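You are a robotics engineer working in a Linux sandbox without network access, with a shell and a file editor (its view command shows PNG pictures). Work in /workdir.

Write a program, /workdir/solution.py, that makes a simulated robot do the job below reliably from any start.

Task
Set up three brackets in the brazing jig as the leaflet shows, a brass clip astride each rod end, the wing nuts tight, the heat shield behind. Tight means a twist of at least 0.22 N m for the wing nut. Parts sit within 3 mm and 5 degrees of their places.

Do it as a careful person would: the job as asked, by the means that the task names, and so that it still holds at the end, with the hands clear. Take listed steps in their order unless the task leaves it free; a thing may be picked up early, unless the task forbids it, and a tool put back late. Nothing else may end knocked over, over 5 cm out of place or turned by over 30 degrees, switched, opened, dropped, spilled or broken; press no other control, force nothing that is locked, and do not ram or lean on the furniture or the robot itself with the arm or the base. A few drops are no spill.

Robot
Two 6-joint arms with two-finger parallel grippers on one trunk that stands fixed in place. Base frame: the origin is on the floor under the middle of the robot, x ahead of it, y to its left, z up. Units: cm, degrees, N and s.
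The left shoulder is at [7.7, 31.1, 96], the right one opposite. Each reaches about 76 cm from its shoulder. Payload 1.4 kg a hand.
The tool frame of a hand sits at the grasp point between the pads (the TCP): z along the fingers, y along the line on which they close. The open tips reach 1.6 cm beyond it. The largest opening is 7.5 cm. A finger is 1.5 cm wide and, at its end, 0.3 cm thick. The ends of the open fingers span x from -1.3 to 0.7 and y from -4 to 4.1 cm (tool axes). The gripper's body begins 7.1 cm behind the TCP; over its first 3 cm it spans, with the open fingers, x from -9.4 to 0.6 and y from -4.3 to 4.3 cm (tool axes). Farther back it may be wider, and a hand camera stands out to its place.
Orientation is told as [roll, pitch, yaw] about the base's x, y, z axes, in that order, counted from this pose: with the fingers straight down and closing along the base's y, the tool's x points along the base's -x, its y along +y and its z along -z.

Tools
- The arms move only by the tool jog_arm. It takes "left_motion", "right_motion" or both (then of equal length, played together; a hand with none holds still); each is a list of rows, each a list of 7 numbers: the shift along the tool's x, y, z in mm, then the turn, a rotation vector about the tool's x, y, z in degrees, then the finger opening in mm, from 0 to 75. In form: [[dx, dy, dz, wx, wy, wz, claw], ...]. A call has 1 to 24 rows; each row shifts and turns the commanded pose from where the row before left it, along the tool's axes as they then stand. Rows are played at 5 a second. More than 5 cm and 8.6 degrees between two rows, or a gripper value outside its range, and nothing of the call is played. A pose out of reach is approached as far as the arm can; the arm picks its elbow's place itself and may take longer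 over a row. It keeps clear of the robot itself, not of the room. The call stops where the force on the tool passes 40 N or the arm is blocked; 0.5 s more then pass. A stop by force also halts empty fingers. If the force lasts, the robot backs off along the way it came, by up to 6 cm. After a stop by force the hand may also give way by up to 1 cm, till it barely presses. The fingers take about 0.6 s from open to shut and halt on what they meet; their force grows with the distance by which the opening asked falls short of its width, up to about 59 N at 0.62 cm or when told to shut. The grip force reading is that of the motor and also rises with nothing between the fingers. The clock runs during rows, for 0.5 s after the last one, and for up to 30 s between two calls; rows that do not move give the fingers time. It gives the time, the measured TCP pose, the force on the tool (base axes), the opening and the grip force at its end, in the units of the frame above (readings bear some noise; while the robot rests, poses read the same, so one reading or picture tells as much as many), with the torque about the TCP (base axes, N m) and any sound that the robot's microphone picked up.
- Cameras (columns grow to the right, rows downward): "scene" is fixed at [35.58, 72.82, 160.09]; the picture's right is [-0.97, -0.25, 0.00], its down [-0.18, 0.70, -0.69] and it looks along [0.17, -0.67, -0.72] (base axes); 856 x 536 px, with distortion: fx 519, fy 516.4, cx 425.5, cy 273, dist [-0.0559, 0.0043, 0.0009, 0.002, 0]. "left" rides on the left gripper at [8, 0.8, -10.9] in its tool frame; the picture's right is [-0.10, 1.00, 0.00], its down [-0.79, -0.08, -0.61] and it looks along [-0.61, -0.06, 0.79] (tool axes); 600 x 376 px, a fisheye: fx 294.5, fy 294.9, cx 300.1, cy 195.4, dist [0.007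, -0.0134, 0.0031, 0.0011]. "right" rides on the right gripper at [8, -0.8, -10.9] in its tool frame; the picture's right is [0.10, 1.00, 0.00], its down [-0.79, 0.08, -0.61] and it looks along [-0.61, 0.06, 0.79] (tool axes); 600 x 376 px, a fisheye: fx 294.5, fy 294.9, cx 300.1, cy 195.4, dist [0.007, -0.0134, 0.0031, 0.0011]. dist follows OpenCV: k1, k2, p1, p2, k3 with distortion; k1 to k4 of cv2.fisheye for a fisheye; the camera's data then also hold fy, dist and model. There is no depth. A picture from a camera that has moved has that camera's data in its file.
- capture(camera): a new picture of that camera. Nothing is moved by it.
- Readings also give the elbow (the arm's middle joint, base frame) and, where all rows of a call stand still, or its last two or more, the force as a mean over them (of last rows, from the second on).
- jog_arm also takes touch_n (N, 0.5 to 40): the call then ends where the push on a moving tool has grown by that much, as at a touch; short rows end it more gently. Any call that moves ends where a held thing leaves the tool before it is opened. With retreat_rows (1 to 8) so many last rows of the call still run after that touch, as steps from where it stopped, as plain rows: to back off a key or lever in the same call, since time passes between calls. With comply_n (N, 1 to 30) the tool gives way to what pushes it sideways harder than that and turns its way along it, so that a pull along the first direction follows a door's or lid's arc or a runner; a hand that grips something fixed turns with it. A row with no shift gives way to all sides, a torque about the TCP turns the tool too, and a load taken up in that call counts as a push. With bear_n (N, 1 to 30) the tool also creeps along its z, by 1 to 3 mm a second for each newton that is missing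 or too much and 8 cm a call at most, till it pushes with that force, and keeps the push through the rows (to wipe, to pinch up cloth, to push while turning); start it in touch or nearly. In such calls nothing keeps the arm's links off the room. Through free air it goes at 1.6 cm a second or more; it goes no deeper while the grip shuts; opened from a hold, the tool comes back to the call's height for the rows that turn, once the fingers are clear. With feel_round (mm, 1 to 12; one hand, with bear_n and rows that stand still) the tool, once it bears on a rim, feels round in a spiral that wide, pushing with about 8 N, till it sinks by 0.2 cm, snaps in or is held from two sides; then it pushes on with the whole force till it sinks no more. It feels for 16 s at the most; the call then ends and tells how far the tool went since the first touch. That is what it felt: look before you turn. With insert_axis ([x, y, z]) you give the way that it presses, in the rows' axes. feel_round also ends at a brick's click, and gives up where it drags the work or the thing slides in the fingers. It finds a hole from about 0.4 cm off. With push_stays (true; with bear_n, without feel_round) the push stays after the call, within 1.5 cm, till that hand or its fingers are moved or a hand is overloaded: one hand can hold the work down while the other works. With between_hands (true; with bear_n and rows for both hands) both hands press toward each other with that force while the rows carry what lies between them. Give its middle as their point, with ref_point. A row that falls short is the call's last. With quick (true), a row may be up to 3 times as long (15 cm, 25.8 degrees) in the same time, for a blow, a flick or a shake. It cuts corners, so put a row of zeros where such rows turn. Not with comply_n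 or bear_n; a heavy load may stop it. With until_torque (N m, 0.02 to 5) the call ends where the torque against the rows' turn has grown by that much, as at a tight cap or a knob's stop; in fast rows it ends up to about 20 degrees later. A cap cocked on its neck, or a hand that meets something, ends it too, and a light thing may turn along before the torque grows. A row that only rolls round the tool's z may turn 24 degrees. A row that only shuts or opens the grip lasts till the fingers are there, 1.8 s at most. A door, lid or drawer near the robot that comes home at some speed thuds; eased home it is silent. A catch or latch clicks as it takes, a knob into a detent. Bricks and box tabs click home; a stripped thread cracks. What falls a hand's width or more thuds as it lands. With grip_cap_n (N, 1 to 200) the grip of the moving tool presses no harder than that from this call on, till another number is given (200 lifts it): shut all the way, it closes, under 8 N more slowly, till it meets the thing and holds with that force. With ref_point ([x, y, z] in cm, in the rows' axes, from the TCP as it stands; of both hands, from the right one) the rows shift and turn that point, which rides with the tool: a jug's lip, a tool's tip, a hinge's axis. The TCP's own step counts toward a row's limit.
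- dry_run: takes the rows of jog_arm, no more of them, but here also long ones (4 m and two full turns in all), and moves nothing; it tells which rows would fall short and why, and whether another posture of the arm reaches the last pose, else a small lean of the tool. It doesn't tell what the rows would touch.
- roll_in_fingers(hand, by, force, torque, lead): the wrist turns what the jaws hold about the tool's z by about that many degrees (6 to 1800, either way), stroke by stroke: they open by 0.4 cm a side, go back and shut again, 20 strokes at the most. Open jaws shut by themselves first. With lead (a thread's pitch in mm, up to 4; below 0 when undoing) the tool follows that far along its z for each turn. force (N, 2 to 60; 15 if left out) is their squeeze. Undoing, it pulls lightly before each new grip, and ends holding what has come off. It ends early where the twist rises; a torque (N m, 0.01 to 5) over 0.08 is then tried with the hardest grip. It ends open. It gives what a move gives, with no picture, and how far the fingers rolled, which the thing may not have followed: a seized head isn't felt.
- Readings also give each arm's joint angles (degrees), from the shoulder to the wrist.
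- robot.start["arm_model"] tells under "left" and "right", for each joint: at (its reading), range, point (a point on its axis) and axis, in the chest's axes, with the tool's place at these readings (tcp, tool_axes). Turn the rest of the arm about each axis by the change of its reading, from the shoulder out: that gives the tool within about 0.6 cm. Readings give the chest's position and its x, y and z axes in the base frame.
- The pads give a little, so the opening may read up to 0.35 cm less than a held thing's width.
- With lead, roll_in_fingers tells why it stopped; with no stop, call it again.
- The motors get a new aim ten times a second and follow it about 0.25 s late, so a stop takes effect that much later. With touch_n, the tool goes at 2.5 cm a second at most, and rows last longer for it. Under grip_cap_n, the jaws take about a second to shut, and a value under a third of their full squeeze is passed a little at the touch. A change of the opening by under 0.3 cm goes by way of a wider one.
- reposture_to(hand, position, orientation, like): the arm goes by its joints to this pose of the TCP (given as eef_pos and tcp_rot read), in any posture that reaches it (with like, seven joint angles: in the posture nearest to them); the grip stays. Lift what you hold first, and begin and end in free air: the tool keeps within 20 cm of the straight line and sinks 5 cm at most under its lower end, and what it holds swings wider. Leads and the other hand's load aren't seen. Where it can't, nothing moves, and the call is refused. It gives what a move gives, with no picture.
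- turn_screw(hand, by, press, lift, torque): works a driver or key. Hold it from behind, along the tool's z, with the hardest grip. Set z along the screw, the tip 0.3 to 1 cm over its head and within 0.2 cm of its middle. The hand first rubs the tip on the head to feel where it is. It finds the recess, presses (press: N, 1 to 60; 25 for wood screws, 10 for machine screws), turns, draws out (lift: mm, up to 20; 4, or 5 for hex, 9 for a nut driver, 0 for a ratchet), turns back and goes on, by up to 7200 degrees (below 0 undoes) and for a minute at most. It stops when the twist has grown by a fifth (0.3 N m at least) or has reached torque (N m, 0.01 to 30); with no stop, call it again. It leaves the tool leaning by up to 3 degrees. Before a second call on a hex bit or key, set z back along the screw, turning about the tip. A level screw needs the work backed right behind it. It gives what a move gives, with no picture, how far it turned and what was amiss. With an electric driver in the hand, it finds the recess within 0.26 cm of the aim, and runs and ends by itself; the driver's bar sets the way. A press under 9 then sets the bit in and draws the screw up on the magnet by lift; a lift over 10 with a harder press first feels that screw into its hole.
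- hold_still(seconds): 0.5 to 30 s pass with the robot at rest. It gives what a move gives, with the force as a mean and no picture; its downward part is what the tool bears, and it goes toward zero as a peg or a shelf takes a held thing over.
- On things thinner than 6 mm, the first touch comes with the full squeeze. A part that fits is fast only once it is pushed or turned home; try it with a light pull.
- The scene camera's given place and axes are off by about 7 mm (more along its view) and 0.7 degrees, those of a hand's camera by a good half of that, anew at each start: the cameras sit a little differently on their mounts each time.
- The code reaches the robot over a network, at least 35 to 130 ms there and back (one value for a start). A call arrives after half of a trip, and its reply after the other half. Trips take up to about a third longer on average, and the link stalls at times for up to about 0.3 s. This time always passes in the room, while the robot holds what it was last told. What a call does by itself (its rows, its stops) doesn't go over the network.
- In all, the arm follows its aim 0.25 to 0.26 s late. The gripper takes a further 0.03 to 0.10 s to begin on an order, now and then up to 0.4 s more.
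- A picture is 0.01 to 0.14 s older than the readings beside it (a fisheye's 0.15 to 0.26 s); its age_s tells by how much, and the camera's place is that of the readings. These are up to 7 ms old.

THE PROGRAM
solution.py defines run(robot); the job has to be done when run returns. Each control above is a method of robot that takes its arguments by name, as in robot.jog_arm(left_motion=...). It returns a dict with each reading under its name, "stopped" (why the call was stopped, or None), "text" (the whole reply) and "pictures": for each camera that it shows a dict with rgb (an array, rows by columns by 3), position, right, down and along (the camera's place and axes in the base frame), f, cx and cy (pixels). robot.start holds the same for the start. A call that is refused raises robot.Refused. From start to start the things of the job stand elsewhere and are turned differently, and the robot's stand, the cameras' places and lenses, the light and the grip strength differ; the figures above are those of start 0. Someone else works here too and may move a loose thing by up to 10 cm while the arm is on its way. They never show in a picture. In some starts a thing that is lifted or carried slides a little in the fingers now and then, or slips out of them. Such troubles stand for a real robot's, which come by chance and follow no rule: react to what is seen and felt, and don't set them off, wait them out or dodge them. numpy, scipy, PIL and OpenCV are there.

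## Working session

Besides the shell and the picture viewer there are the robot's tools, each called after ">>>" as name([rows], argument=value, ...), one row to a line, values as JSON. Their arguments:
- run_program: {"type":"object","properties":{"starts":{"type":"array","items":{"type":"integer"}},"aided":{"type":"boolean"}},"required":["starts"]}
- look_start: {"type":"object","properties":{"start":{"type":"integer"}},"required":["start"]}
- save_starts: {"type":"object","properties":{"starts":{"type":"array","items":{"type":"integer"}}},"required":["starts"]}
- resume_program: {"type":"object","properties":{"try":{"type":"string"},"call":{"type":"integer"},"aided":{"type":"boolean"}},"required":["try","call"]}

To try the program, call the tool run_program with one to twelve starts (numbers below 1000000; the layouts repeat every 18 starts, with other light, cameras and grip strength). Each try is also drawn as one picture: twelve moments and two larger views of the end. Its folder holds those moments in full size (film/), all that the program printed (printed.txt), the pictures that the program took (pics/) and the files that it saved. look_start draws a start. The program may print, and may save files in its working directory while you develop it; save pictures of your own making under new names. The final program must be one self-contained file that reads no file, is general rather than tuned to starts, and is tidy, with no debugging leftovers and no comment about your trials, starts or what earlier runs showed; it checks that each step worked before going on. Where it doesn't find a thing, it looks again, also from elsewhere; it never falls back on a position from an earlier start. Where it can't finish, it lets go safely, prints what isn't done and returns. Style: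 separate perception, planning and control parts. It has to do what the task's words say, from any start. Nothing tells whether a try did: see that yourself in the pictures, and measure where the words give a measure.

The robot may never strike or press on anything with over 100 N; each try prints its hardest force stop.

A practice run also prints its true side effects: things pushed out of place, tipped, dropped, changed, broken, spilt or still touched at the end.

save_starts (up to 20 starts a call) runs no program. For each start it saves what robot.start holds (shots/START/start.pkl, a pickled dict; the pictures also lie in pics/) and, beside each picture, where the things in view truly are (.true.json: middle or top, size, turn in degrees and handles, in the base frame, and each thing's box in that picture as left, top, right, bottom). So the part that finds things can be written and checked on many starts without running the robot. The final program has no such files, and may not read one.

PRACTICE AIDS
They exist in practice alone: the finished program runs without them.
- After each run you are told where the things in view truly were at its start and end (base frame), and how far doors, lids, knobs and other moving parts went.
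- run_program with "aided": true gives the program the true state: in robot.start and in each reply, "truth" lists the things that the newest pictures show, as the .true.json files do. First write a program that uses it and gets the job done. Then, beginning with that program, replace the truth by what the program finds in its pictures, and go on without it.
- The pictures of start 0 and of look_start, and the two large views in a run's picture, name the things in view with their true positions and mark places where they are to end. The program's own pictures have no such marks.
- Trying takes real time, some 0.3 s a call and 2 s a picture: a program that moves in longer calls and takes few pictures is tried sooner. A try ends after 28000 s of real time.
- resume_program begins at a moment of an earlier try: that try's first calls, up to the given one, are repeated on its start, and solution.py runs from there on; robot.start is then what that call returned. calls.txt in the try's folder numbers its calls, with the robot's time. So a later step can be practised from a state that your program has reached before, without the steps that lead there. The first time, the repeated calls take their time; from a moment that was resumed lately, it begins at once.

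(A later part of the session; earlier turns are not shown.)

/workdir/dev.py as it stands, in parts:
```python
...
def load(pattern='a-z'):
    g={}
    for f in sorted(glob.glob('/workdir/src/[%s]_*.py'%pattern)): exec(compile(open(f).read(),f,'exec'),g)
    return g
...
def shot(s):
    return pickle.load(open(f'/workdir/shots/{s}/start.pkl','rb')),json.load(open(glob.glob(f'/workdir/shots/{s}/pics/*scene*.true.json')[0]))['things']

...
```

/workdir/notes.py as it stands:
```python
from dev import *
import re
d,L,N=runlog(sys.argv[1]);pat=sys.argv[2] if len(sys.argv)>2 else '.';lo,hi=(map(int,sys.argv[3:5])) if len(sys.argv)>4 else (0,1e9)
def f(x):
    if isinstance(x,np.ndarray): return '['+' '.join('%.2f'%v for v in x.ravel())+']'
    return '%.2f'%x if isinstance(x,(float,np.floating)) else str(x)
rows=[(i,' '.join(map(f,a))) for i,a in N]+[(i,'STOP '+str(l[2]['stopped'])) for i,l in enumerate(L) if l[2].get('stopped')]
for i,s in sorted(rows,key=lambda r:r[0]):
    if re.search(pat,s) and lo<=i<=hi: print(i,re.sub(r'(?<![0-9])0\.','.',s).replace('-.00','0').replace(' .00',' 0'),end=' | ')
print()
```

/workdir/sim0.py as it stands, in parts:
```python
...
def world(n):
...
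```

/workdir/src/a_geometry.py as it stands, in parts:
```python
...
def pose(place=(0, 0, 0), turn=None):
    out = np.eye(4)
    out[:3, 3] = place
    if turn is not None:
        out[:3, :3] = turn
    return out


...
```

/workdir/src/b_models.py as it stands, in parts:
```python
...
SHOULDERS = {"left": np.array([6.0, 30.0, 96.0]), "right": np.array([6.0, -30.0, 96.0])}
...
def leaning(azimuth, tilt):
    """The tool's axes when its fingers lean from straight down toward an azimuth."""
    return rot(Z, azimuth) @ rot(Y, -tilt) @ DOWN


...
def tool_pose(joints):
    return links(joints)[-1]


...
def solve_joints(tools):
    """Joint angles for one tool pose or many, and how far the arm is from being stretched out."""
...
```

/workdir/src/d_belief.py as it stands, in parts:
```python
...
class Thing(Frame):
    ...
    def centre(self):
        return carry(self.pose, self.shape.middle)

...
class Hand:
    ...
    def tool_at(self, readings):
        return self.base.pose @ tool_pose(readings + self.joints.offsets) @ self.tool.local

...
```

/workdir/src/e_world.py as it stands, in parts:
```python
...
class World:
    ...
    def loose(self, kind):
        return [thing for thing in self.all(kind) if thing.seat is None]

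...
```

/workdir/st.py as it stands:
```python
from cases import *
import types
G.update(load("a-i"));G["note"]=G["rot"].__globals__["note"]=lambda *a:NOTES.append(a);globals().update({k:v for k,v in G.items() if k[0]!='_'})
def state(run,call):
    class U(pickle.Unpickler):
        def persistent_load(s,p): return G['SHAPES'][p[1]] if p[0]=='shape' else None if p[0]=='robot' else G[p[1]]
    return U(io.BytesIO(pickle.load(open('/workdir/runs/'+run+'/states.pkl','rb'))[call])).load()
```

```bash
cd /workdir && ls shots | tr '\n' ' '; cat > t54.py <<'E'
from t51 import *
import st,re,itertools
rows=[]
for d in sorted(glob.glob('runs/0*')):
    try:
        S=pickle.load(open(d+'/states.pkl','rb'));J=st.state(d[5:],max(S));J0=st.state(d[5:],min(S))
        n=int(d.split('start')[1])%18;T=shot(n)[1]
    except Exception as e: continue
    ts=[np.array(t['centre'] if 'centre' in t else t['middle']) for t in T if 'sheet off' in t['name']]
    sh=[t.centre for t in J0.world.loose('sheet') if t.centre[2]<78]
    if not sh or not ts: continue
    gs=[min((c-t for t in ts),key=np.linalg.norm) for c in sh];g=np.median(gs,0)
    if np.linalg.norm(g)>3: continue
    for s in ('left','right'):
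        h=J.world.hands[s]
        if np.abs(h.joints.offsets).max()==0: continue
        q=np.array([0,5,94,81,0,0.])
        e=h.tool_at(q)[:3,3]-tool_pose(q)[:3,3]-SHOULDERS[s]-g
        print(d[5:],s,'g',g.round(1),'off',h.joints.offsets.round(1),'base',(h.base.pose[:3,3]-SHOULDERS[s]-g).round(1),'err',e.round(2))
        rows.append((h,s,g))
best=[]
for r,z,t in itertools.product((25,32,40,48),(80,90,100),(0,15,30,45)):
    q=solve_joints(pose((r,0,z-96),leaning(0,t)))[0]
    E=np.array([h.tool_at(q)[:3,3]-tool_pose(q)[:3,3]-SHOULDERS[s]-g for h,s,g in rows]);best.append((np.linalg.norm(E.std(0)),r,z,t,E.mean(0),E.std(0)))
for b in sorted(best,key=lambda b:b[0])[:6]: print(b)
E
python3 t54.py
```

```text
0 1 10 11 12 13 14 15 16 17 2 22 25 3 34 4 5 6 7 8 9 028_start10 left g [ 0.5 -0.1  0. ] off [ 0.   0.3 -0.2  0.8 -0.2 -1.2] base [ 0.1  0.1 -0.1] err [ 0.14  0.18 -0.2 ]
028_start10 right g [ 0.5 -0.1  0. ] off [ 0.  -0.1  0.4 -2.6 -0.  -0.9] base [-1.1 -0.1 -0.2] err [-0.25 -0.14 -0.28]
028_start8 left g [ 0.   0.6 -0. ] off [ 0.1 -0.   0.1 -6.  -0.3 -1.4] base [-2.5 -0.4  0.2] err [-0.01 -1.19 -0.51]
028_start8 right g [ 0.   0.6 -0. ] off [-0.2  0.8 -0.1  4.1  1.5  2.7] base [ 1.5 -0.1 -0.5] err [-0.13  0.27 -0.04]
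029_start101 left g [ 0.4 -0.2 -0. ] off [-0.   1.1  0.6 -3.7  0.3 -1.3] base [-1.  -0.1  0.2] err [ 0.14  0.04 -0.13]
029_start101 right g [ 0.4 -0.2 -0. ] off [ 0.   0.6  0.8 -1.3 -1.6 -1.7] base [-0.   0.2  0.1] err [ 0.17 -0.27 -0.11]
029_start120 left g [-0.3 -0.2  0. ] off [-0.   0.2  0.1 -0.1  0.3 -4. ] base [ 0.1  0.3 -0. ] err [-0.01  0.22 -0.11]
029_start120 right g [-0.3 -0.2  0. ] off [-0.   1.1 -0.1  1.2  0.5 -0.7] base [ 0.6  0.1 -0.1] err [0.17 0.18 0.02]
030_start12 left g [-0.4 -0.3 -0. ] off [-0.1  0.3 -0.  -0.1  0.4 -4. ] base [0.  0.2 0. ] err [ 0.13  0.01 -0.13]
030_start12 right g [-0.4 -0.3 -0. ] off [-0.1 -0.1  0.2  1.7  0.3 -0.9] base [ 0.7  0.1 -0.4] err [-0.1   0.03 -0.13]
030_start3 left g [-0.4 -0.1 -0. ] off [ 0.1  0.5  0.1 -2.  -1.1  1.4] base [-0.8 -0.1  0. ] err [-0.16 -0.12 -0.1 ]
030_start3 right g [-0.4 -0.1 -0. ] off [ 0.  -0.2  0.1  1.3 -0.4 -3.3] base [ 0.5  0.2 -0.6] err [-0.1  -0.15 -0.2 ]
031_start13 left g [-0.6 -0.4  0. ] off [-0.   0.4  0.4  3.9  0.6 -2.6] base [ 1.7  0.2 -0.4] err [-0.23  0.42 -0.28]
031_start13 right g [-0.6 -0.4  0. ] off [ 0.2 -0.1  0.3  0.2 -2.8  2.9] base [ 0.2  0.3 -0.2] err [-0.08  0.06 -0.17]
031_start3 left g [-0.2  0.1 -0. ] off [ 0.   0.9  0.2 -2.1 -1.   1.4] base [-1.1  0.1  0.1] err [-0.4   0.1  -0.09]
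031_start3 right g [-0.2  0.1 -0. ] off [ 0.   1.   0.7  0.1 -0.3 -3.6] base [-0.1  0.2  0.1] err [-0.42 -0.09 -0.02]
033_start4 left g [-0.1 -0.2 -0. ] off [ 0.   0.2  0.1  1.5 -0.9 -2.1] base [ 0.6  0.3 -0.4] err [-0.11 -0.11 -0.08]
033_start4 right g [-0.1 -0.2 -0. ] off [ 0.   0.2  0.2 -0.3 -0.7  2.8] base [-0.2  0.  -0.1] err [-0.13  0.   -0.12]
033_start7 left g [-0.1 -0.2  0. ] off [ 0.1  0.3  0.4  3.1 -0.9  0.1] base [ 1.3  0.  -0.4] err [-0.2  -0.11 -0.11]
033_start7 right g [-0.1 -0.2  0. ] off [ 0.   0.4  0.  -1.   0.1 -0.7] base [-0.6  0.1 -0.1] err [-0.19  0.09 -0.12]
034_start7 left g [-0.1 -0.1  0. ] off [ 0.1  0.3  0.4  3.1 -0.9  0.1] base [ 1.4 -0.1 -0.4] err [-0.14 -0.27 -0.11]
034_start7 right g [-0.1 -0.1  0. ] off [ 0.   0.3 -0.  -0.9  0.1 -0.7] base [-0.5 -0.1 -0.1] err [-0.09 -0.07 -0.2 ]
035_start7 left g [-0.1 -0.1  0. ] off [ 0.1  0.3  0.4  3.1 -0.9  0.1] base [ 1.4 -0.1 -0.4] err [-0.14 -0.27 -0.11]
035_start7 right g [-0.1 -0.1  0. ] off [ 0.   0.3 -0.  -0.9  0.1 -0.7] base [-0.5 -0.1 -0.1] err [-0.09 -0.07 -0.2 ]
036_start7 left g [-0.1 -0.1  0. ] off [ 0.1  0.3  0.4  3.1 -0.9  0.1] base [ 1.4 -0.1 -0.4] err [-0.14 -0.27 -0.11]
036_start7 right g [-0.1 -0.1  0. ] off [ 0.   0.3 -0.  -0.9  0.1 -0.7] base [-0.5 -0.1 -0.1] err [-0.09 -0.07 -0.2 ]
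037_start3 left g [-0.2  0.1 -0. ] off [ 0.   0.5  0.5 -2.4 -1.   1.2] base [-0.8  0.   0.1] err [ 0.16 -0.12 -0.02]
037_start3 right g [-0.2  0.1 -0. ] off [-0.  -0.3  0.2  1.1 -0.4 -3.4] base [ 0.5  0.3 -0.5] err [-0.09 -0.09 -0.2 ]
037_start6 left g [-0.6  0.1  0. ] off [ 0.   0.1  0.3  2.8  0.4 -2.5] base [ 1.2 -0.2 -0.5] err [ 0.01 -0.2  -0.12]
037_start6 right g [-0.6  0.1  0. ] off [-0.  -0.2 -0.3 -1.3 -1.   0.1] base [-0.6  0.2 -0.1] err [-0.03 -0.09 -0.04]
038_start198 left g [1.4 0.5 0. ] off [-0.1  0.9  0.1 -2.3  0.2  1.8] base [-0.6 -0.3  0.2] err [ 0.22 -0.3  -0.05]
038_start198 right g [1.4 0.5 0. ] off [-0.1  0.5  0.2 -5.2  1.3 -0.1] base [-2.2 -0.5 -0.1] err [-0.11 -0.23 -0.2 ]
038_start199 left g [-1.2 -0.2 -0. ] off [0.1 0.5 0.3 7.1 0.5 0.1] base [ 2.5 -0.3 -0.8] err [-0.93  0.35 -0.09]
038_start199 right g [-1.2 -0.2 -0. ] off [-0.   0.5  0.4  0.4  0.8 -2.3] base [0.2 0.2 0. ] err [-0.13  0.22  0.02]
(np.float64(0.32908586001337514), 48, 90, 0, array([-0.02, -0.05, -0.02]), array([0.2 , 0.24, 0.11]))
(np.float64(0.32925514551444435), 40, 90, 0, array([-0.06, -0.06, -0.06]), array([0.2 , 0.24, 0.1 ]))
(np.float64(0.3316171607398016), 48, 80, 0, array([-0.  , -0.06, -0.01]), array([0.2 , 0.24, 0.11]))
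(np.float64(0.33298732066632025), 40, 80, 0, array([-0.04, -0.06, -0.05]), array([0.21, 0.24, 0.1 ]))
(np.float64(0.3342448936512161), 48, 100, 0, array([-0.04, -0.05, -0.03]), array([0.2 , 0.24, 0.11]))
(np.float64(0.3358944147729547), 32, 90, 0, array([-0.08, -0.06, -0.09]), array([0.21, 0.25, 0.09]))
```

```bash
cd /workdir && sed -n '1,/^class Hand/p' src/d_belief.py; cat rp.py replay.py | head -70
```

```text
# =============================================================================
# Perception: one Kalman filter over the errors of the arms, the cameras and the things
# =============================================================================

class Belief:
    """The joint covariance of the errors of all frames."""

    def __init__(self):
        self.frames = []
        self.cov = np.zeros((0, 0))

    def join(self, frame):
        self.frames.append(frame)
        self.cov = np.pad(self.cov, (0, 6))
        return slice(len(self.cov) - 6, len(self.cov))

    def learn(self, frame, anchor, observer, seen, information, pull=np.zeros(6)):
        """Take in that an anchor on a frame has the pose seen in the frame of an observer."""
        total = np.zeros(len(self.cov))
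        for _ in range(3):
            back = inverse(frame.pose @ anchor)
            rows = adjoint(back) @ (frame.twists() - observer.twists())
            gain = np.linalg.solve(np.eye(6) + rows @ self.cov @ rows.T @ information, rows @ self.cov).T
            miss = pose_step(back @ observer.pose @ seen)
            change = gain @ (information @ (miss + rows @ total) + pull) - total
            total += change
            for other in self.frames:
                other.correct(change[other.span])
            if np.abs(change).max() < 0.3:
                break
        self.cov -= gain @ information @ rows @ self.cov
        self.cov = (self.cov + self.cov.T) / 2


class Frame:
    """An uncertain pose in a parent frame; its error is a step in its own axes."""

    def __init__(self, belief, parent, local, spread):
        self.belief, self.parent, self.local = belief, parent, local
        self.span = belief.join(self)
        belief.cov[self.span, self.span] = spread

    @property
    def pose(self):
        return self.local if self.parent is None else self.parent.pose @ self.local

    def correct(self, step):
        if step.any():
            self.local = self.local @ step_pose(step)

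    def own_twists(self):
        return adjoint(self.pose)

    def twists(self):
        """How each error of the belief moves this frame, as a step in the base frame."""
        rows = np.zeros((6, len(self.belief.cov))) if self.parent is None else self.parent.twists()
        rows[:, self.span] = self.own_twists()
        return rows

    def spread(self, observer):
        """The covariance of this frame's pose against another's, in its own axes."""
        rows = adjoint(inverse(self.pose)) @ (self.twists() - observer.twists())
        return rows @ self.belief.cov @ rows.T

    def loosen(self, spread, axes=None, keep=1.0):
        """Allow for a chance motion, given about a pose of the base frame; keep is what stays of the old error."""
        to_own = np.eye(6) if axes is None else adjoint(inverse(self.pose) @ axes)
        self.belief.cov[self.span] *= keep
        self.belief.cov[:, self.span] *= keep
        self.belief.cov[self.span, self.span] += to_own @ spread @ to_own.T

    def turn_axes(self, turn):
        """Give the frame other axes."""
        rows, cov = adjoint(inverse(turn)), self.belief.cov
        cov[self.span] = rows @ cov[self.span]
        cov[:, self.span] = cov[:, self.span] @ rows.T
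        self.local = self.local @ turn

    def restart(self, where, spread):
        """Forget what was known of the frame, and take it to be at a pose of the base frame."""
        self.local = inverse(self.parent.pose) @ where
        self.loosen(spread, keep=0.0)

    def attach(self, parent):
        """Ride on another frame from now on."""
        rows, cov = adjoint(inverse(self.pose)) @ (self.twists() - parent.twists()), self.belief.cov
        cov[self.span] = rows @ cov
        cov[:, self.span] = cov @ rows.T
        self.local, self.parent = inverse(parent.pose) @ self.pose, parent

    def pin(self, where, spread, observer, axes=None):
        """Take in that the frame is at a pose, within a covariance about some axes, against an observer."""
        axes = where if axes is None else axes
        self.belief.learn(self, inverse(where) @ axes, observer, inverse(observer.pose) @ axes, np.linalg.inv(spread))


class Joints(Frame):
    """The tool as the joint readings give it; its errors are the offsets of those readings."""

    def __init__(self, belief, base):
        super().__init__(belief, base, None, np.diag([0.5, 0.7, 0.7, 3.5, 3.5, 3.5]) ** 2)
        self.readings, self.offsets = np.zeros(6), np.zeros(6)
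        self.correct(np.zeros(6))

    def correct(self, step):
        self.offsets = self.offsets + step
        self.local = tool_pose(self.readings + self.offsets)

    def own_twists(self):
        return adjoint(self.parent.pose) @ joint_twists(self.readings + self.offsets)


class Thing(Frame):
    """A part or a fixture."""

    def __init__(self, belief, parent, kind, local, spread):
        super().__init__(belief, parent, local, spread)
        self.kind, self.shape = kind, SHAPES[kind]
        self.seat, self.merits, self.failures, self.revised = None, [], 0, False

    @property
    def centre(self):
        return carry(self.pose, self.shape.middle)

    @property
    def merit(self):
        """How well the pictures have borne it out."""
        return float(np.mean(self.merits[-3:])) if self.merits else 1.0

    @property
    def body(self):
        return self.shape, self.pose


class Hand:
"""rp.py RUN calls(a,b,c) [scale] [crop kind]: replay the run's own solution.py on its log and draw the belief at those captures"""
from dev import *
NOTED=[]
class Done(BaseException): pass
class Replay:
    class Refused(Exception): pass
    def __init__(s,run,upto):
        s.d,s.L,s.N=runlog(run);s.i=0;s.start=start_of(s.d,s.L);s.upto=upto;s.hook=None
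    def __getattr__(s,n):
        def f(**k):
            if s.hook: s.hook(s.i)
            s.i+=1
            if s.i>s.upto or s.i>=len(s.L): raise Done
            name,k0,r=s.L[s.i]
            if name!=n: print('diverged at',s.i,name,n);raise Done
            if r.get('pictures'): r=dict(r,pictures={c:pic_of(s.d,s.L,s.i,c) for c in r['pictures']})
            return r
        return f
def show(v,W,kind=None,size=500,span=None):
    o=[Outline(v.picture,v.camera.pose,[t.body for t in W.things if t.kind!='pedestal']+v.hand_bodies()[:2],v.hand_bodies()[2:])]
    px=v.pixels(carry(v.hand.tool.pose,(0,0,1.6)))[0]+(0,-20);r=span or 130
    return draw(v.picture,o,size/2/r,(px[0]-r,px[1]-r*.75,px[0]+r,px[1]+r*.75),1.25)
def replay(run,calls,own=True,size=600,span=130,cb=None):
    R=Replay(run,max(calls));g={};src=open(R.d+'/solution.py').read()
    if not own: src=''.join(open(f).read() for f in sorted(glob.glob('/workdir/src/[a-z]_*.py')))+src[src.index('def run_job'):]
    exec(compile(src,'sol','exec'),g);globals().update({k:v for k,v in g.items() if k[:2]!='__'});g['note']=lambda *a:NOTED.append((R.i,a))
    S={};V=g['View'].__init__;Wi=g['World'].__init__
    def vi(s,*a): V(s,*a);S['v']=s
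    def wi(s,*a): Wi(s,*a);S['W']=s
    rs=g['restore']
    def re(*a):
        S['J']=rs(*a);S['W']=S['J'].world;return S['J']
    g['restore']=re;g['ROBOT']=type('L',(),{'log':[0]});g['save']=lambda J:0;g['print']=lambda *a:0
    g['View'].__init__=vi;g['World'].__init__=wi;ims=[]
    def hook(i):
        if i in calls:
            im=show(S['v'],S['W'],size=size,span=span);cv2.putText(im,str(i),(5,20),0,.7,(0,255,255),2);ims.append(im)
            if cb: cb(i,S['W'],S['v'],g)
    R.hook=hook
    try: g['main'](R)
    except (Done,SystemError): pass
    if R.i<=max(calls): hook(R.i)
    return ims,S,g
if __name__=='__main__':
    calls=[int(x) for x in sys.argv[2].split(',')]
    ims,S,g=replay(sys.argv[1],calls,own=len(sys.argv)<5,span=int(sys.argv[3]) if len(sys.argv)>3 else 130)
    if len(sys.argv)>4: print(' | '.join('%d '%i+' '.join('%.2f'%x if isinstance(x,float) else str(x) for x in a) for i,a in NOTED if a[0] in sys.argv[4]))
    mont(ims,'v/a.png',2 if len(ims) in(2,4) else 3)
"replay.py RUN: feed a run's replies to its own program, to get cases.pkl"
from dev import *
import os,tempfile,shutil
d,L,N=runlog(sys.argv[1]);g={'__name__':'m'}
exec(open(d+'/solution.py').read()+open('caselog.py').read(),g)
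caps=[i for i,l in enumerate(L) if l[0]=='capture']
fs=sorted(glob.glob(d+'/pics/*.png'),key=lambda x:int(x.split('/')[-1].split('_')[0]));fs=fs[len(fs)-len(caps):]
class R:
    start=start_of(d,L);i=0
    class Refused(Exception): pass
    def __getattr__(s,n):
        def f(**k):
            s.i+=1
            if s.i>=len(L) or L[s.i][0]!=n: print('diverged',s.i);raise SystemError
            r=dict(L[s.i][2])
            if n=='capture': r['pictures']={k['camera']:dict(r['pictures'][k['camera']],rgb=cv2.imread(fs[caps.index(s.i)])[...,::-1].copy())}
            return r
        return f
t=tempfile.mkdtemp();os.chdir(t);g['run'](R());shutil.copy('cases.pkl',d);print(len(g['CASES']),os.path.getsize('cases.pkl')>>20,'MB')
```

```bash
cd /workdir && python3 notes.py 038_start198 '^(?!fix|sink)' 735 835
```

```text
735 choose clip .80 .90 .11 | 735 sits clip [.23 .04 .01 -.13 .04 0] | 735 saved 735 | 735 leg clip 3 left 8.71 [49.24 26.00 75.31] 39.99 1.00 | 746 grip clip 1.00 .93 35.70 [.03 .09 .11 -.67 .01 -.37] | 749 held clip .82 [.51 0 1.63 .01 -139.85 -.02] | 752 wider clip .84 .85 [-.21 .02 .09 -.01 .08 .44] | 752 held clip .85 [.54 .02 1.53 -.33 -139.61 .45] | 755 held clip .82 [.63 .01 1.42 -.01 -139.13 .22] | 755 miss [.04 .04 1.21] [-.09 .47 .06] | 762 held clip .83 [.66 0 1.39 .06 -138.98 .26] | 762 down [.02 -.01 .11 -.33 .19 -.14] | 766 choose clip .85 .88 .05 | 766 sits clip [.30 0 0 -.07 .06 -.49] | 769 choose clip .81 .85 .11 | 769 sits clip [.35 -.01 0 -.05 -.06 -.94] | 769 trouble a clip does not sit right | 769 leg clip 3 right 10.64 [57.48 -2.95 82.64] 35.04 1.00 | 781 grip clip 1.00 .96 36.70 [.10 .12 .12 .04 -.29 .03] | 784 wider clip .78 .84 [-.19 0 -.02 -.04 3.21 .68] | 784 held clip .84 [.58 0 1.54 -.65 -141.52 .02] | 787 held clip .85 [.61 -.01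 1.51 -1.05 -140.99 .07] | 790 wider clip .83 .84 [-.50 -.03 .16 -.65 1.04 .84] | 790 held clip .84 [.76 -.03 1.28 -1.97 -139.75 -.51] | 790 miss [-.13 0 1.65] [-.81 1.01 .72] | 795 held clip .84 [.81 -.03 1.22 -2.16 -140.64 -.43] | 795 down [.00 .07 .19 -.76 -.32 .77] | 799 choose clip .83 .85 .07 | 799 sits clip [.56 .01 .01 .08 .12 -1.15] | 802 choose clip .69 .79 .11 | 802 sits clip [.52 0 0 -.01 .08 .37] | 802 trouble a clip does not sit right | 802 leg clip 3 right 10.65 [57.64 -2.94 82.64] 34.89 1.00 | 811 grip clip 1.00 .96 36.90 [-.19 .03 .23 -.05 -.51 -.16] | 814 held clip .82 [.69 0 1.47 -.03 -144.22 0] | 817 wider clip .78 .84 [-.25 -.03 .08 -.54 3.87 .30] | 817 held clip .84 [.80 -.03 1.34 -.56 -140.37 -.72] | 820 held clip .86 [.87 -.02 1.22 -1.03 -140.63 -.51] | 820 miss [.00 -.05 1.26] [-.02 -.11 .13] | 826 held clip .84 [.88 -.02 1.20 -1.34 -141.17 -.50] | 826 down [.06 .07 .19 .33 -1.47 .44] | 830 choose clip .85 .86 .05 | 830 sits clip [.64 0 .01 .19 .05 -.97] | 833 choose clip .68 .80 .11 | 833 sits clip [.56 0 0 -.02 .11 .03] | 833 trouble a clip does not sit right | 833 leg clip 3 right 10.65 [57.67 -2.93 82.64] 34.86 1.00 | 
```

```bash
cd /workdir && cat src/c_vision.py; cat cases.py; cat ov.py
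```

```text
# =============================================================================
# Perception: pictures, and fitting the edges of known shapes to them
# =============================================================================

class Picture:
    """One camera picture with its lens."""

    DIRECTIONS = 8
    SATURATION = 3.0

    def __init__(self, data):
        self.rgb = np.asarray(data["rgb"], np.float32)
        self.focal = np.array([data["f"], data.get("fy", data["f"])], float)
        self.centre = np.array([data["cx"], data["cy"]], float)
        self.dist = np.asarray(data.get("dist", np.zeros(5)), float)
        self.fisheye = data.get("model") == "fisheye"
        axes = Rotation.from_matrix(np.array([data["right"], data["down"], data["along"]], float).T)
        self.told = pose(data["position"], axes.as_matrix())
        self.size = np.array(self.rgb.shape[1::-1])
        self.rgb *= 170.0 / max(float(np.percentile(self.rgb.max(2), 90)), 30.0)
        self.colours = cv2.GaussianBlur(self.rgb, (0, 0), 0.6)
        grey = self.colours.mean(2, keepdims=True)
        self.show(grey + self.SATURATION * cv2.GaussianBlur(self.colours - grey, (0, 0), 0.5), 1)

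    def show(self, smooth, mask):
        self.smooth, self.mask, self._ridges, self._brass = smooth, mask, {}, None
        self.slopes = [mask * cv2.Sobel(smooth, cv2.CV_32F, *order, scale=0.125) for order in ((1, 0), (0, 1))]
        return self

    @property
    def brass(self):
        """The picture in shades of grey that are light where there is little blue, as on brass."""
        if self._brass is None:
            _, green, blue = cv2.split(self.colours)
            yellow = np.maximum((green - blue) / (np.minimum(green + blue, 220) + 25), 0)
            shades = 60 + 300 * yellow
            self._brass = copy.copy(self).show(cv2.merge([shades] * 3), self.mask)
        return self._brass

    def pixels(self, points):
        """Where points of the camera's frame show."""
        x, y, z = np.moveaxis(points, -1, 0)
        k = self.dist.tolist()
        if self.fisheye:
            radius = np.maximum(np.hypot(x, y), 1e-9)
            angle = np.arctan2(radius, z)
            a = angle * angle
            scale = angle * (1 + a * (k[0] + a * (k[1] + a * (k[2] + a * k[3])))) / radius
            return np.stack([x * scale, y * scale], -1) * self.focal + self.centre
        x, y = x / np.maximum(z, 1e-3), y / np.maximum(z, 1e-3)
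        a = np.minimum(x * x + y * y, 2.0)
        scale = 1 + a * (k[0] + a * (k[1] + a * k[4]))
        return np.stack([x * scale + 2 * k[2] * x * y + k[3] * (a + 2 * x * x),
                         y * scale + 2 * k[3] * x * y + k[2] * (a + 2 * y * y)], -1) * self.focal + self.centre

    def covers(self, pixels, margin=3.0):
        inside = ((pixels > margin) & (pixels < self.size - 1 - margin)).all(-1)
        if self.fisheye:
            inside &= np.linalg.norm(pixels - self.centre, axis=-1) < 1.0 * self.focal[0] - margin
        return inside

    @staticmethod
    def sample(image, pixels):
        maps = pixels.astype(np.float32)
        return cv2.remap(image, maps[..., 0], maps[..., 1], cv2.INTER_LINEAR, borderMode=cv2.BORDER_REPLICATE)

    def without(self, strokes):
        """The picture with its edges wiped out along some strokes (pairs of pixels)."""
        mask = np.ones(self.rgb.shape[:2], np.uint8)
        cv2.polylines(mask, list(np.rint(strokes).astype(np.int32)), False, 0, 3)
        return copy.copy(self).show(self.smooth, mask[..., None])

    def ridges(self, blur):
        """For each of some directions, how much of an edge across it lies near each pixel."""
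        if not self._ridges:
            light = cv2.GaussianBlur(self.smooth.mean(2), (0, 0), 2.0) + 40.0
            gx, gy = self.slopes
            xx, xy, yy = (cv2.transform(a * b, np.ones((1, 3))) for a, b in ((gx, gx), (gx, gy), (gy, gy)))
            blind = ~self.covers(np.moveaxis(np.indices(self.size[::-1])[::-1], 0, -1))
            self._ridges[0] = []
            for angle in np.arange(self.DIRECTIONS) * math.pi / self.DIRECTIONS:
                c, s = math.cos(angle), math.sin(angle)
                across = np.maximum(c * c * xx + 2 * c * s * xy + s * s * yy, 0)
                edge = np.maximum(np.sqrt(across) - 1.5 * np.sqrt(np.maximum(xx + yy - across, 0)), 0) / light
                edge = edge / (edge + 0.06)
                edge[blind] = 0
                self._ridges[0].append(edge - 0.7 * cv2.blur(edge, (25, 25)))
        if blur not in self._ridges:
            self._ridges[blur] = np.array([cv2.GaussianBlur(edge, (0, 0), blur) for edge in self._ridges[0]])
        return self._ridges[blur]


class Outline:
    """The edge points of some bodies that a picture should show.

    bodies and screens list (shape, pose) in a frame of the caller's choice, and camera is the
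    camera's pose in that frame. Screens only hide things; share tells how much of the outline is
    in view. A step is a shift of the bodies and a turn about the middle of the points.
    """

    MODEL_ERROR = 0.03

    def __init__(self, picture, camera, bodies, screens=()):
        self.picture, self.view = picture.brass if bodies[0][0].brass else picture, inverse(camera)
        eye = camera[:3, 3]
        columns = []
        for shape, where in bodies:
            points, tangents, one, two, sharp, shade, length = shape.samples
            own_eye = carry(inverse(where), eye)
            to_eye = unit(own_eye - points)
            faces = np.c_[(one * to_eye).sum(1), (two * to_eye).sum(1)]
            rim = (faces > 0).sum(1) == 1
            seen = rim | (sharp & (faces.min(1) > 0.08))
            outward = unit(np.cross(tangents, to_eye))
            outward *= np.sign((outward * (one + two)).sum(1))[:, None]
            if shape.brass:
                seen[seen] = ~shape.hides(own_eye, (points + 0.09 * outward - 3 * to_eye)[seen], 0.0)
            turn = where[:3, :3].T
            columns.append((carry(where, points[seen]), tangents[seen] @ turn, outward[seen] @ turn,
                            (shade * rim)[seen], length[seen]))
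        columns = [np.concatenate(column) for column in zip(*columns)]
        ahead = carry(self.view, columns[0])
        keep = np.flatnonzero(picture.covers(picture.pixels(ahead)) & (ahead[:, 2] > 1))
        shares = [len(keep) / len(ahead)]
        for group, slack in ((bodies, 0.03), (screens, -0.05)):
            before = max(len(keep), 1)
            for shape, where in group:
                back = inverse(where)
                keep = keep[~shape.hides(carry(back, eye), carry(back, columns[0][keep]), slack)]
            shares.append(len(keep) / before)
        self.share = shares[0] * shares[2]
        self.points, self.tangents, self.outward, self.shade, self.lengths = (column[keep] for column in columns)
        self.middle = self.points.mean(0) if len(keep) else np.zeros(3)
        self.place(np.zeros(6))

    def motion(self, step):
        """A step as a change of pose."""
        return pose(self.middle) @ step_pose(step) @ pose(-self.middle)

    def place(self, step):
        """Find the points' pixels and normals after a step, and how a further step moves them."""
        view = self.view @ self.motion(step)
        ahead = carry(view, self.points)
        self.pixels = self.picture.pixels(ahead)
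        slopes = (self.picture.pixels(ahead[:, None] + 0.01 * view[:3, :3].T) - self.pixels[:, None]) / 0.01
        along, out = (np.einsum("nk,nkp->np", vectors, slopes) for vectors in (self.tangents, self.outward))
        self.normals = unit(along)[:, ::-1] * (1, -1)
        self.normals *= np.where((self.normals * out).sum(1) < 0, -1, 1)[:, None]
        self.strokes = self.pixels[:, None] + (along * self.lengths[:, None])[:, None] * [[-0.5], [0.5]]
        self.weights = np.minimum(np.linalg.norm(along, axis=1) * self.lengths / 4.0, 1.0)
        self.size = self.weights.sum()
        self.slack = np.hypot(1.0, self.MODEL_ERROR * self.picture.focal[0] / np.linalg.norm(ahead, axis=1))
        pull = np.einsum("nkp,np->nk", slopes, self.normals / self.slack[:, None])
        self.rows = np.c_[pull, np.radians(np.cross(self.points - self.middle, pull))]

    def measure(self, span):
        """How far along its normal each point finds an edge (in units of its slack), and how clear that is (0 to 1)."""
        picture = self.picture
        steps = np.arange(-math.ceil(span) - 1, math.ceil(span) + 1.1, 0.5)
        spots = self.pixels[:, None] + steps[:, None] * (self.normals * self.slack[:, None])[:, None]
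        gx, gy = (picture.sample(s, spots) for s in picture.slopes)
        nx, ny = self.normals[:, 0, None, None], self.normals[:, 1, None, None]
        across, along = gx * nx + gy * ny, gy * nx - gx * ny
        strength = np.linalg.norm(across, axis=2)
        light = picture.sample(picture.smooth, spots).mean(2) + 40.0
        clear = np.maximum(strength - np.linalg.norm(along, axis=2), 0) / light
        clear[across.sum(2) * self.shade[:, None] > 0] = 0
        clear = clear / (clear + 0.05)
        peak = (strength[:, 1:-1] >= strength[:, :-2]) & (strength[:, 1:-1] > strength[:, 2:])
        merit = peak * clear[:, 1:-1] * np.exp(-0.5 * (steps[1:-1] / (0.6 * span)) ** 2)
        rows, best = np.arange(len(spots)), merit.argmax(1) + 1
        before, at, after = (strength[rows, best + k] for k in (-1, 0, 1))
        offsets = steps[best] + 0.25 * np.clip((before - after) / np.minimum(before - 2 * at + after, -1e-6), -1, 1)
        return offsets, clear[rows, best] * (merit.max(1) > 0)

    def support(self):
        """For each point, how well the picture bears it out (0 to 1)."""
        offsets, clear = self.measure(2.5)
        return np.minimum(clear / 0.5, 1) * np.exp(-0.5 * offsets ** 2)

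    def match(self, steps, blur, most=100):
        """How well the picture's edges match after each of many steps, or of many plain shifts."""
        picture, turn = self.picture, self.view[:3, :3]
        chosen = np.searchsorted(np.cumsum(self.weights) / self.size, (np.arange(most) + 0.5) / most)
        angles = np.arctan2(self.normals[chosen, 1], self.normals[chosen, 0])
        layers = np.round(angles / math.pi * picture.DIRECTIONS).astype(int) % picture.DIRECTIONS
        arms = (self.points[chosen] - self.middle).astype(np.float32)
        maps, scores = picture.ridges(blur), []
        for part in np.array_split(steps, 1 + len(steps) // 1000):
            turns = turn @ Rotation.from_rotvec(part[:, 3:], degrees=True).as_matrix() if part.shape[1] > 3 else turn[None]
            points = arms @ turns.transpose(0, 2, 1).astype(np.float32)
            points = points + carry(self.view, self.middle + part[:, :3]).astype(np.float32)[:, None]
            spots = np.clip(np.rint(picture.pixels(points)), 0, picture.size - 1).astype(int)
            scores.append(maps[layers, spots[..., 1], spots[..., 0]].mean(1))
        return np.concatenate(scores)

    def guesses(self, spread, count):
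        """Some distinct steps that match well, given the covariance of the step."""
        moves = np.sqrt(self.weights / self.size)[:, None] * self.rows
        metric = moves.T @ moves
        doubt = math.sqrt(np.trace(metric @ spread))
        if doubt < 1.0 or not count:
            return []
        blurs = (4.0, 4.0, 2.0, 2.0, 1.0) if doubt > 6 and self.size > 40 else (2.0, 2.0, 1.0, 1.0)
        random = np.random.default_rng(0)
        normal = random.normal(size=(int(np.clip(60 * doubt ** 2, 300, 5000)), 6))
        steps = 1.3 * normal @ np.linalg.cholesky(spread + 1e-9 * np.eye(6)).T
        scores = self.match(steps, blurs[0], 60) - 0.001 * (normal ** 2).sum(1)
        # What is still in doubt once the outline is placed to within a few pixels.
        rest = spread - spread @ np.linalg.solve(metric @ spread + (2 * blurs[0]) ** 2 * np.eye(6), metric @ spread)
        found = []
        for _ in range(count if doubt > 3 else 1):
            step, cloud = steps[scores.argmax()], (rest + rest.T) / 2
            scores[np.einsum("ni,ij,nj->n", steps - step, metric, steps - step) < (2 * blurs[0]) ** 2] = -np.inf
            for blur in blurs:
                tries = np.r_[[step], random.multivariate_normal(step, cloud, 200)]
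                best = tries[np.argsort(-self.match(tries, blur, 80))[:16]]
                step, cloud = best.mean(0), 0.8 * np.cov(best.T) + 0.2 * cloud
            found.append(step)
        return found


class Fit:
    """Where a picture shows some bodies that were expected, within a covariance, at their given poses.

    motion takes them from there to where they are seen. information and pull tell, for steps
    about the anchor, how firmly the picture holds them there and which way it still draws them.
    merit is about the share of the outline that is borne out; evidence also grows with its length.
    """

    EDGE_NOISE = 0.6
    MODEL_NOISE = 0.02
    SIZE_NOISE = 0.03

    def __init__(self, picture, camera, bodies, screens, spread, motion):
        back = inverse(motion)
        self.outline = outline = Outline(picture, back @ camera, bodies, [(s, back @ w) for s, w in screens])
        self.merit = self.evidence = 0.0
        if outline.size < 4:
            return
        self.anchor = pose(outline.middle)
        to_anchor = adjoint(inverse(self.anchor))
        spread = to_anchor @ spread @ to_anchor.T
        expected, step = pose_step(inverse(self.anchor) @ back @ self.anchor), np.zeros(6)
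        for span in (4.0, 3.0, 3.0, 2.0, 2.0):
            offsets, clear = outline.measure(span)
            weights = outline.weights * clear / (1 + (offsets / (0.3 * span)) ** 2) ** 2 / self.EDGE_NOISE ** 2
            held = outline.rows.T @ (outline.rows * weights[:, None])
            pull = outline.rows.T @ (weights * offsets) + held @ step
            strain = np.linalg.solve(np.eye(6) + held @ spread, pull - held @ expected)
            step = expected + spread @ strain
            outline.place(step)
        extent = math.sqrt(((outline.points - outline.middle) ** 2).sum(1).mean())
        # How large a body looks tells little of how far away it is.
        depth = np.r_[outline.middle - (back @ camera)[:3, 3], 0, 0, 0] * self.SIZE_NOISE / extent
        floor = spread_of(self.MODEL_NOISE, math.degrees(self.MODEL_NOISE / extent)) + np.outer(depth, depth)
        soften = np.linalg.inv(np.eye(6) + held @ floor)
        self.motion = motion @ outline.motion(step)
        self.information, self.pull = soften @ held, soften @ (pull - held @ step)
        self.merit = float(outline.support() @ outline.weights / outline.size - 0.004 * strain @ spread @ strain)
        self.evidence = outline.size * max(self.merit - 0.25, 1e-3)

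    def outweighs(self, other, margin):
        """Whether this fit is better than another, and not merely by hiding the edges that do not match."""
        return self.merit > other.merit and self.evidence > other.evidence + margin * other.outline.size


def best_fit(picture, camera, bodies, screens, spread, guesses=3, possible=None):
    """The best Fit, of a possible motion, from the expected pose and some guesses; None if too little is in view."""
    outline = Outline(picture, camera, bodies, screens)
    if outline.size < 6:
        return None
    to_middle = adjoint(pose(-outline.middle))
    steps = [np.zeros(6)] + outline.guesses(to_middle @ spread @ to_middle.T, guesses)
    fits = [Fit(picture, camera, bodies, screens, spread, outline.motion(step)) for step in steps]
    fits = [fit for fit in fits if fit.evidence and (possible is None or possible(fit.motion))]
    return max(fits, key=lambda fit: fit.evidence, default=None)
from dev import *
import io,zlib,functools
G=load('a-f');G['note']=lambda *a:NOTES.append(a);NOTES=[];globals().update({k:v for k,v in G.items() if k[0]!='_'})
@functools.cache
def rundata(run):
    d,L,N=runlog(run);caps=[i for i,l in enumerate(L) if l[0]=='capture']
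    fs=sorted(glob.glob(d+'/pics/*.png'),key=lambda x:int(x.split('/')[-1].split('_')[0]));fs=fs[len(fs)-len(caps):]
    return L,dict(zip(caps,fs)),pickle.load(open(d+'/cases.pkl','rb'))
class U(pickle.Unpickler):
    def persistent_load(s,p): return SHAPES[p[1]] if p[0]=='shape' else G[p[1]]
def cases(run,names=None,kinds=None,calls=None):
    L,F,C=rundata(run)
    for i,name,kind,blob in C:
        if (names and name not in names) or (kinds and kind not in kinds) or (calls and i not in calls): continue
        W,args=U(io.BytesIO(zlib.decompress(blob))).load();side=L[i][1]['camera']
        view=View(dict(L[i][2]['pictures'][side],rgb=cv2.imread(F[i])[...,::-1].copy()),W.hands[side])
        NOTES.clear();yield i,name,W,view,args
def zoom(view,W,centre,bodies,half=40,size=240,txt='',without=()):
    px=view.pixels(np.array(centre))[0];O=[Outline(view.picture,view.camera.pose,bodies,W.screens(view,centre,3,without))] if bodies else []
    im=draw(view.picture,O,size/2/half,(px[0]-half,px[1]-half,px[0]+half,px[1]+half));im=cv2.resize(im,(size,size));cv2.putText(im,txt,(3,14),0,.45,(0,255,255),1);return im
"ov.py RUN calls [halfspan] [nolines]: pictures with the belief after them drawn in"
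from dev import *
import os
globals().update(load('a-e'))
d,L,N=runlog(sys.argv[1]);r=int(sys.argv[3]) if len(sys.argv)>3 else 130
S=pickle.load(open(d+'/snaps.pkl','rb')) if os.path.exists(d+'/snaps.pkl') and len(sys.argv)<5 else {}
caps=[i for i,l in enumerate(L) if l[0]=='capture'];calls=[int(x) for x in sys.argv[2].split(',')] if sys.argv[2][0]!='-' else caps[int(sys.argv[2]):]
fs=sorted(glob.glob(d+'/pics/*.png'),key=lambda x:int(x.split('/')[-1].split('_')[0]));fs=fs[len(fs)-len(caps):];ims=[]
Wd=600 if len(calls)<5 else 420
for c in calls:
    i=max(k for k in caps if k<=c);cam=L[i][1]['camera'];p=dict(L[i][2]['pictures'][cam]);p['rgb']=cv2.imread(fs[caps.index(i)])[...,::-1].copy();P=Picture(p);O=[]
    if i in S:
        side,C,T,w,th=S[i];*f,palm=hand_bodies(T,w);O=[Outline(P,C,[(SHAPES[k],q) for k,q in th]+f,[palm])]
    h=min(int(r*.7),188);cy=max(170,h) if h<188 else 188
    im=draw(P,O,Wd/(2*r),(300-r,cy-h,300+r,cy+h));cv2.putText(im,str(i),(5,20),0,.7,(0,255,255),2);ims.append(im)
mont(ims,'v/a.png',2 if len(ims) in(2,4) else min(3,len(ims)))
```

```bash
cd /workdir && python3 ov.py 038_start198 778,784,790,795,799,802 45
```

```text
(no output)
```

View /workdir/v/a.png

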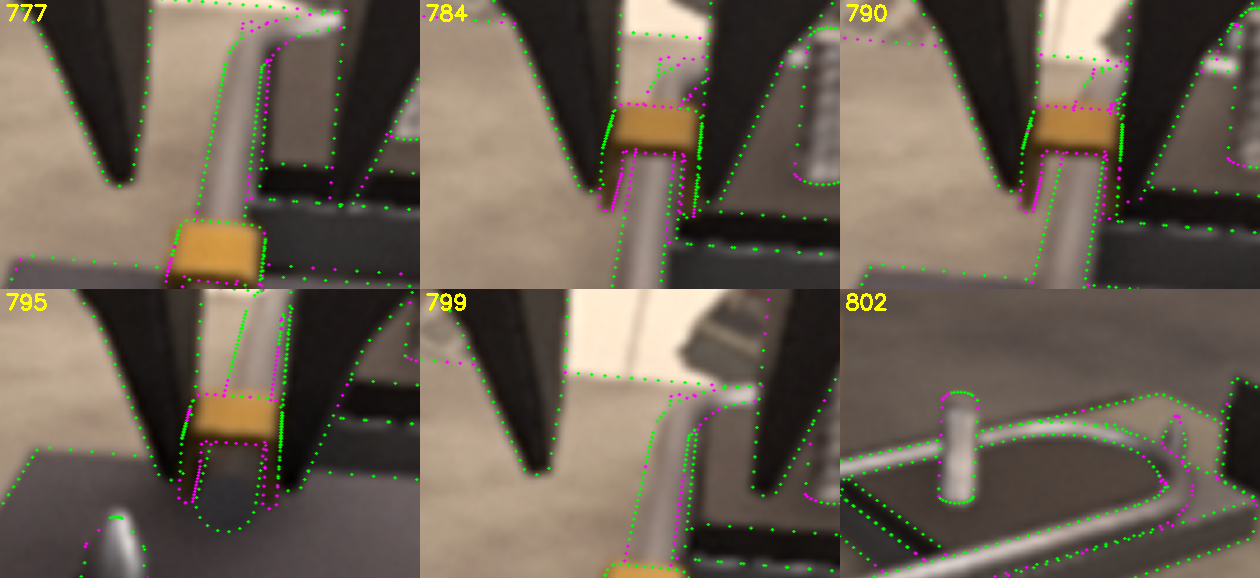

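```bash
cd /workdir && python3 notes.py 038_start198 '^(?!fix|sink)' 55 131; echo;  python3 notes.py 038_start198 '^(?!fix|sink)' 171 343
```

```text
55 wider sheet .40 .83 [-.06 .25 -.42 7.73 2.51 .16] | 55 held sheet .83 [-.99 -.05 3.06 -93.29 -91.16 47.83] | 58 wider sheet .78 .85 [.00 -.04 .05 -.24 .06 .08] | 58 held sheet .85 [-1.05 -.04 3.06 -93.55 -91.19 47.63] | 58 miss [-.12 -.03 1.66] [.09 .66 .08] | 64 held sheet .77 [-.98 -.04 3.03 -93.53 -90.83 47.88] | 64 down [.02 -.14 .43 -.92 -.38 -.10] | 68 other sheet .55 .46 179.59 | 68 leg sheet 0 right 7.20 [55.71 -4.91 82.38] 49.22 4.82 | 74 other sheet .28 .56 179.11 | 74 trouble a sheet is not where it was seen | 84 wider sheet .62 .78 [.13 .24 -.10 3.46 -1.44 7.31] | 84 leg sheet 0 right 10.36 [56.37 -7.68 82.44] 50.48 4.82 | 94 grip sheet 4.82 4.71 34.10 [-.03 .13 .04 14.89 -4.74 11.98] | 97 wider sheet .50 .84 [-.01 .70 -.12 -4.93 1.22 -1.21] | 97 held sheet .84 [.94 .02 .58 98.44 -95.75 -45.03] | 100 held sheet .88 [.90 .02 .63 98.52 -95.67 -44.98] | 103 held sheet .88 [.90 .02 .64 98.59 -95.60 -45.01] | 103 miss [.13 -.08 1.80] [-.06 -.93 .07] | 110 held sheet .86 [.90 .02 .65 98.54 -95.45 -45.10] | 110 down [-.05 -.04 .05 .20 -.97 .04] | 114 choose sheet .85 .87 .02 | 114 sits sheet [-.01 .02 .02 -.01 .06 -.08] | 121 handle 2.57 | 122 drag .83 1.68 [.05 .83 -.01 .23 -.12 -.48] | 123 drag 2.62 1.73 [.39 2.61 .05 .07 .18 -1.15] | 124 drag 5.16 2.01 [.47 5.15 .10 .11 .33 -1.13] | 125 drag 8.00 2.18 [.57 7.99 .12 .08 .31 -1.22] | 126 drag 9.11 2.02 [.61 9.09 .12 -.13 .40 -1.12] | 

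171 choose sheet .88 .87 -.01 | 171 sits sheet [.02 -.02 .01 -.01 0 -.16] | 171 saved 171 | 171 leg sheet 2 left 8.44 [57.20 35.20 75.91] 40.25 4.82 | 180 grip sheet 4.82 4.71 38.10 [.24 -.06 .19 -6.94 .18 -7.19] | 183 wider sheet .74 .91 [-.03 -.38 -.01 .11 1.68 -1.63] | 183 held sheet .91 [-.33 -.03 1.28 -102.47 -104.19 35.73] | 186 held sheet .91 [-.34 -.02 1.30 -102.55 -104.13 35.69] | 189 held sheet .95 [-.34 -.02 1.31 -102.52 -104.02 35.70] | 189 miss [.17 .06 .91] [.24 -.55 .10] | 198 held sheet .95 [-.34 -.02 1.31 -102.57 -103.98 35.67] | 198 down [.06 .01 .03 -.11 -.71 .23] | 202 trouble a sheet is held awkwardly | 202 leg sheet 2 left 8.29 [57.17 35.23 75.90] 39.99 4.82 | 211 grip sheet 4.82 4.74 34.20 [.03 -.01 .03 -6.80 .10 -7.65] | 214 wider sheet .60 .89 [.01 -.56 0 -.62 1.48 1.77] | 214 held sheet .89 [-.26 .01 1.56 -106.28 -102.27 36.53] | 217 held sheet .82 [-.23 .01 1.58 -106.06 -101.89 36.91] | 220 held sheet .80 [-.23 .02 1.58 -106.06 -101.82 36.96] | 220 miss [-.01 -.10 1.82] [.46 -.01 .14] | 225 held sheet .89 [-.23 .02 1.58 -106.12 -101.84 36.86] | 225 down [-.03 -.09 .02 -.04 -.33 .10] | 229 choose sheet .89 .91 .01 | 229 sits sheet [.00 -.04 .01 -.01 -.01 .10] | 229 saved 229 | 229 leg rod 0 right 9.24 [71.06 -37.25 76.16] 53.40 5.44 | 234 other rod .73 .69 1.31 | 237 wider rod .67 .80 [-.40 .01 .02 .22 -.91 .07] | 241 grip rod 5.44 5.33 33.50 [-.02 .02 -.01 .06 .70 -.45] | 244 held rod .76 [.23 .01 2.09 .20 -126.26 .31] | 247 held rod .85 [.23 .02 2.11 .30 -126.27 .45] | 250 held rod .82 [.24 .02 2.11 .39 -126.22 .52] | 250 miss [-.74 -.86 .76] [-.52 1.60 -.47] | 254 held rod .79 [.23 .02 2.11 .38 -126.57 .64] | 257 held rod .84 [.24 .02 2.10 .39 -126.63 .73] | 257 miss [-.04 .20 1.03] [-.07 -.29 .49] | 273 held rod .65 [.27 .02 2.09 .43 -125.69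 .77] | 273 down [-.02 .36 .04 -.32 -1.66 .02] | 278 trouble the rod has shifted too far in the fingers | 278 leg rod 0 right 9.05 [70.71 -28.99 76.16] 53.30 5.44 | 281 other rod .68 .64 3.47 | 284 other rod .58 .52 3.42 | 287 grip rod 5.44 5.33 32.90 [.19 .04 .02 .08 .08 .43] | 290 held rod .66 [.15 0 2.00 .01 -126.01 .03] | 293 held rod .79 [.21 .01 1.93 .08 -126.05 .18] | 296 held rod .76 [.25 .01 1.90 .09 -126.03 .22] | 296 miss [-.60 -.49 1.72] [-.26 .50 -.23] | 299 held rod .64 [.25 .01 1.85 .10 -126.42 .24] | 302 held rod .80 [.27 0 1.84 .12 -126.38 .28] | 302 miss [-.07 .01 .94] [-.10 .05 .16] | 307 held rod .74 [.29 0 1.82 .18 -126.42 .30] | 307 down [-.36 -.19 .21 .05 -.56 .74] | 311 trouble the rod has shifted too far in the fingers | 311 leg rod 0 right 9.74 [70.36 -29.19 76.39] 54.64 5.44 | 321 grip rod 5.44 5.33 33.40 [-.05 .02 .02 -.12 -.23 .24] | 324 held rod .71 [.35 0 2.16 -.11 -124.83 -.04] | 327 held rod .86 [.38 0 2.18 -.15 -124.54 -.04] | 330 held rod .83 [.39 0 2.18 -.19 -124.50 -.01] | 330 miss [-.05 -.06 1.86] [.16 .04 -.22] | 338 held rod .86 [.39 0 2.18 -.22 -124.24 0] | 338 down [.12 .02 .17 -.74 -.88 -.48] | 343 choose rod .66 .61 -.01 | 343 sits rod [.02 .01 0 -.01 .02 -.47] | 343 saved 343 | 343 leg rod 1 right 7.26 [71.08 -37.13 76.24] 40.07 5.44 | 
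```

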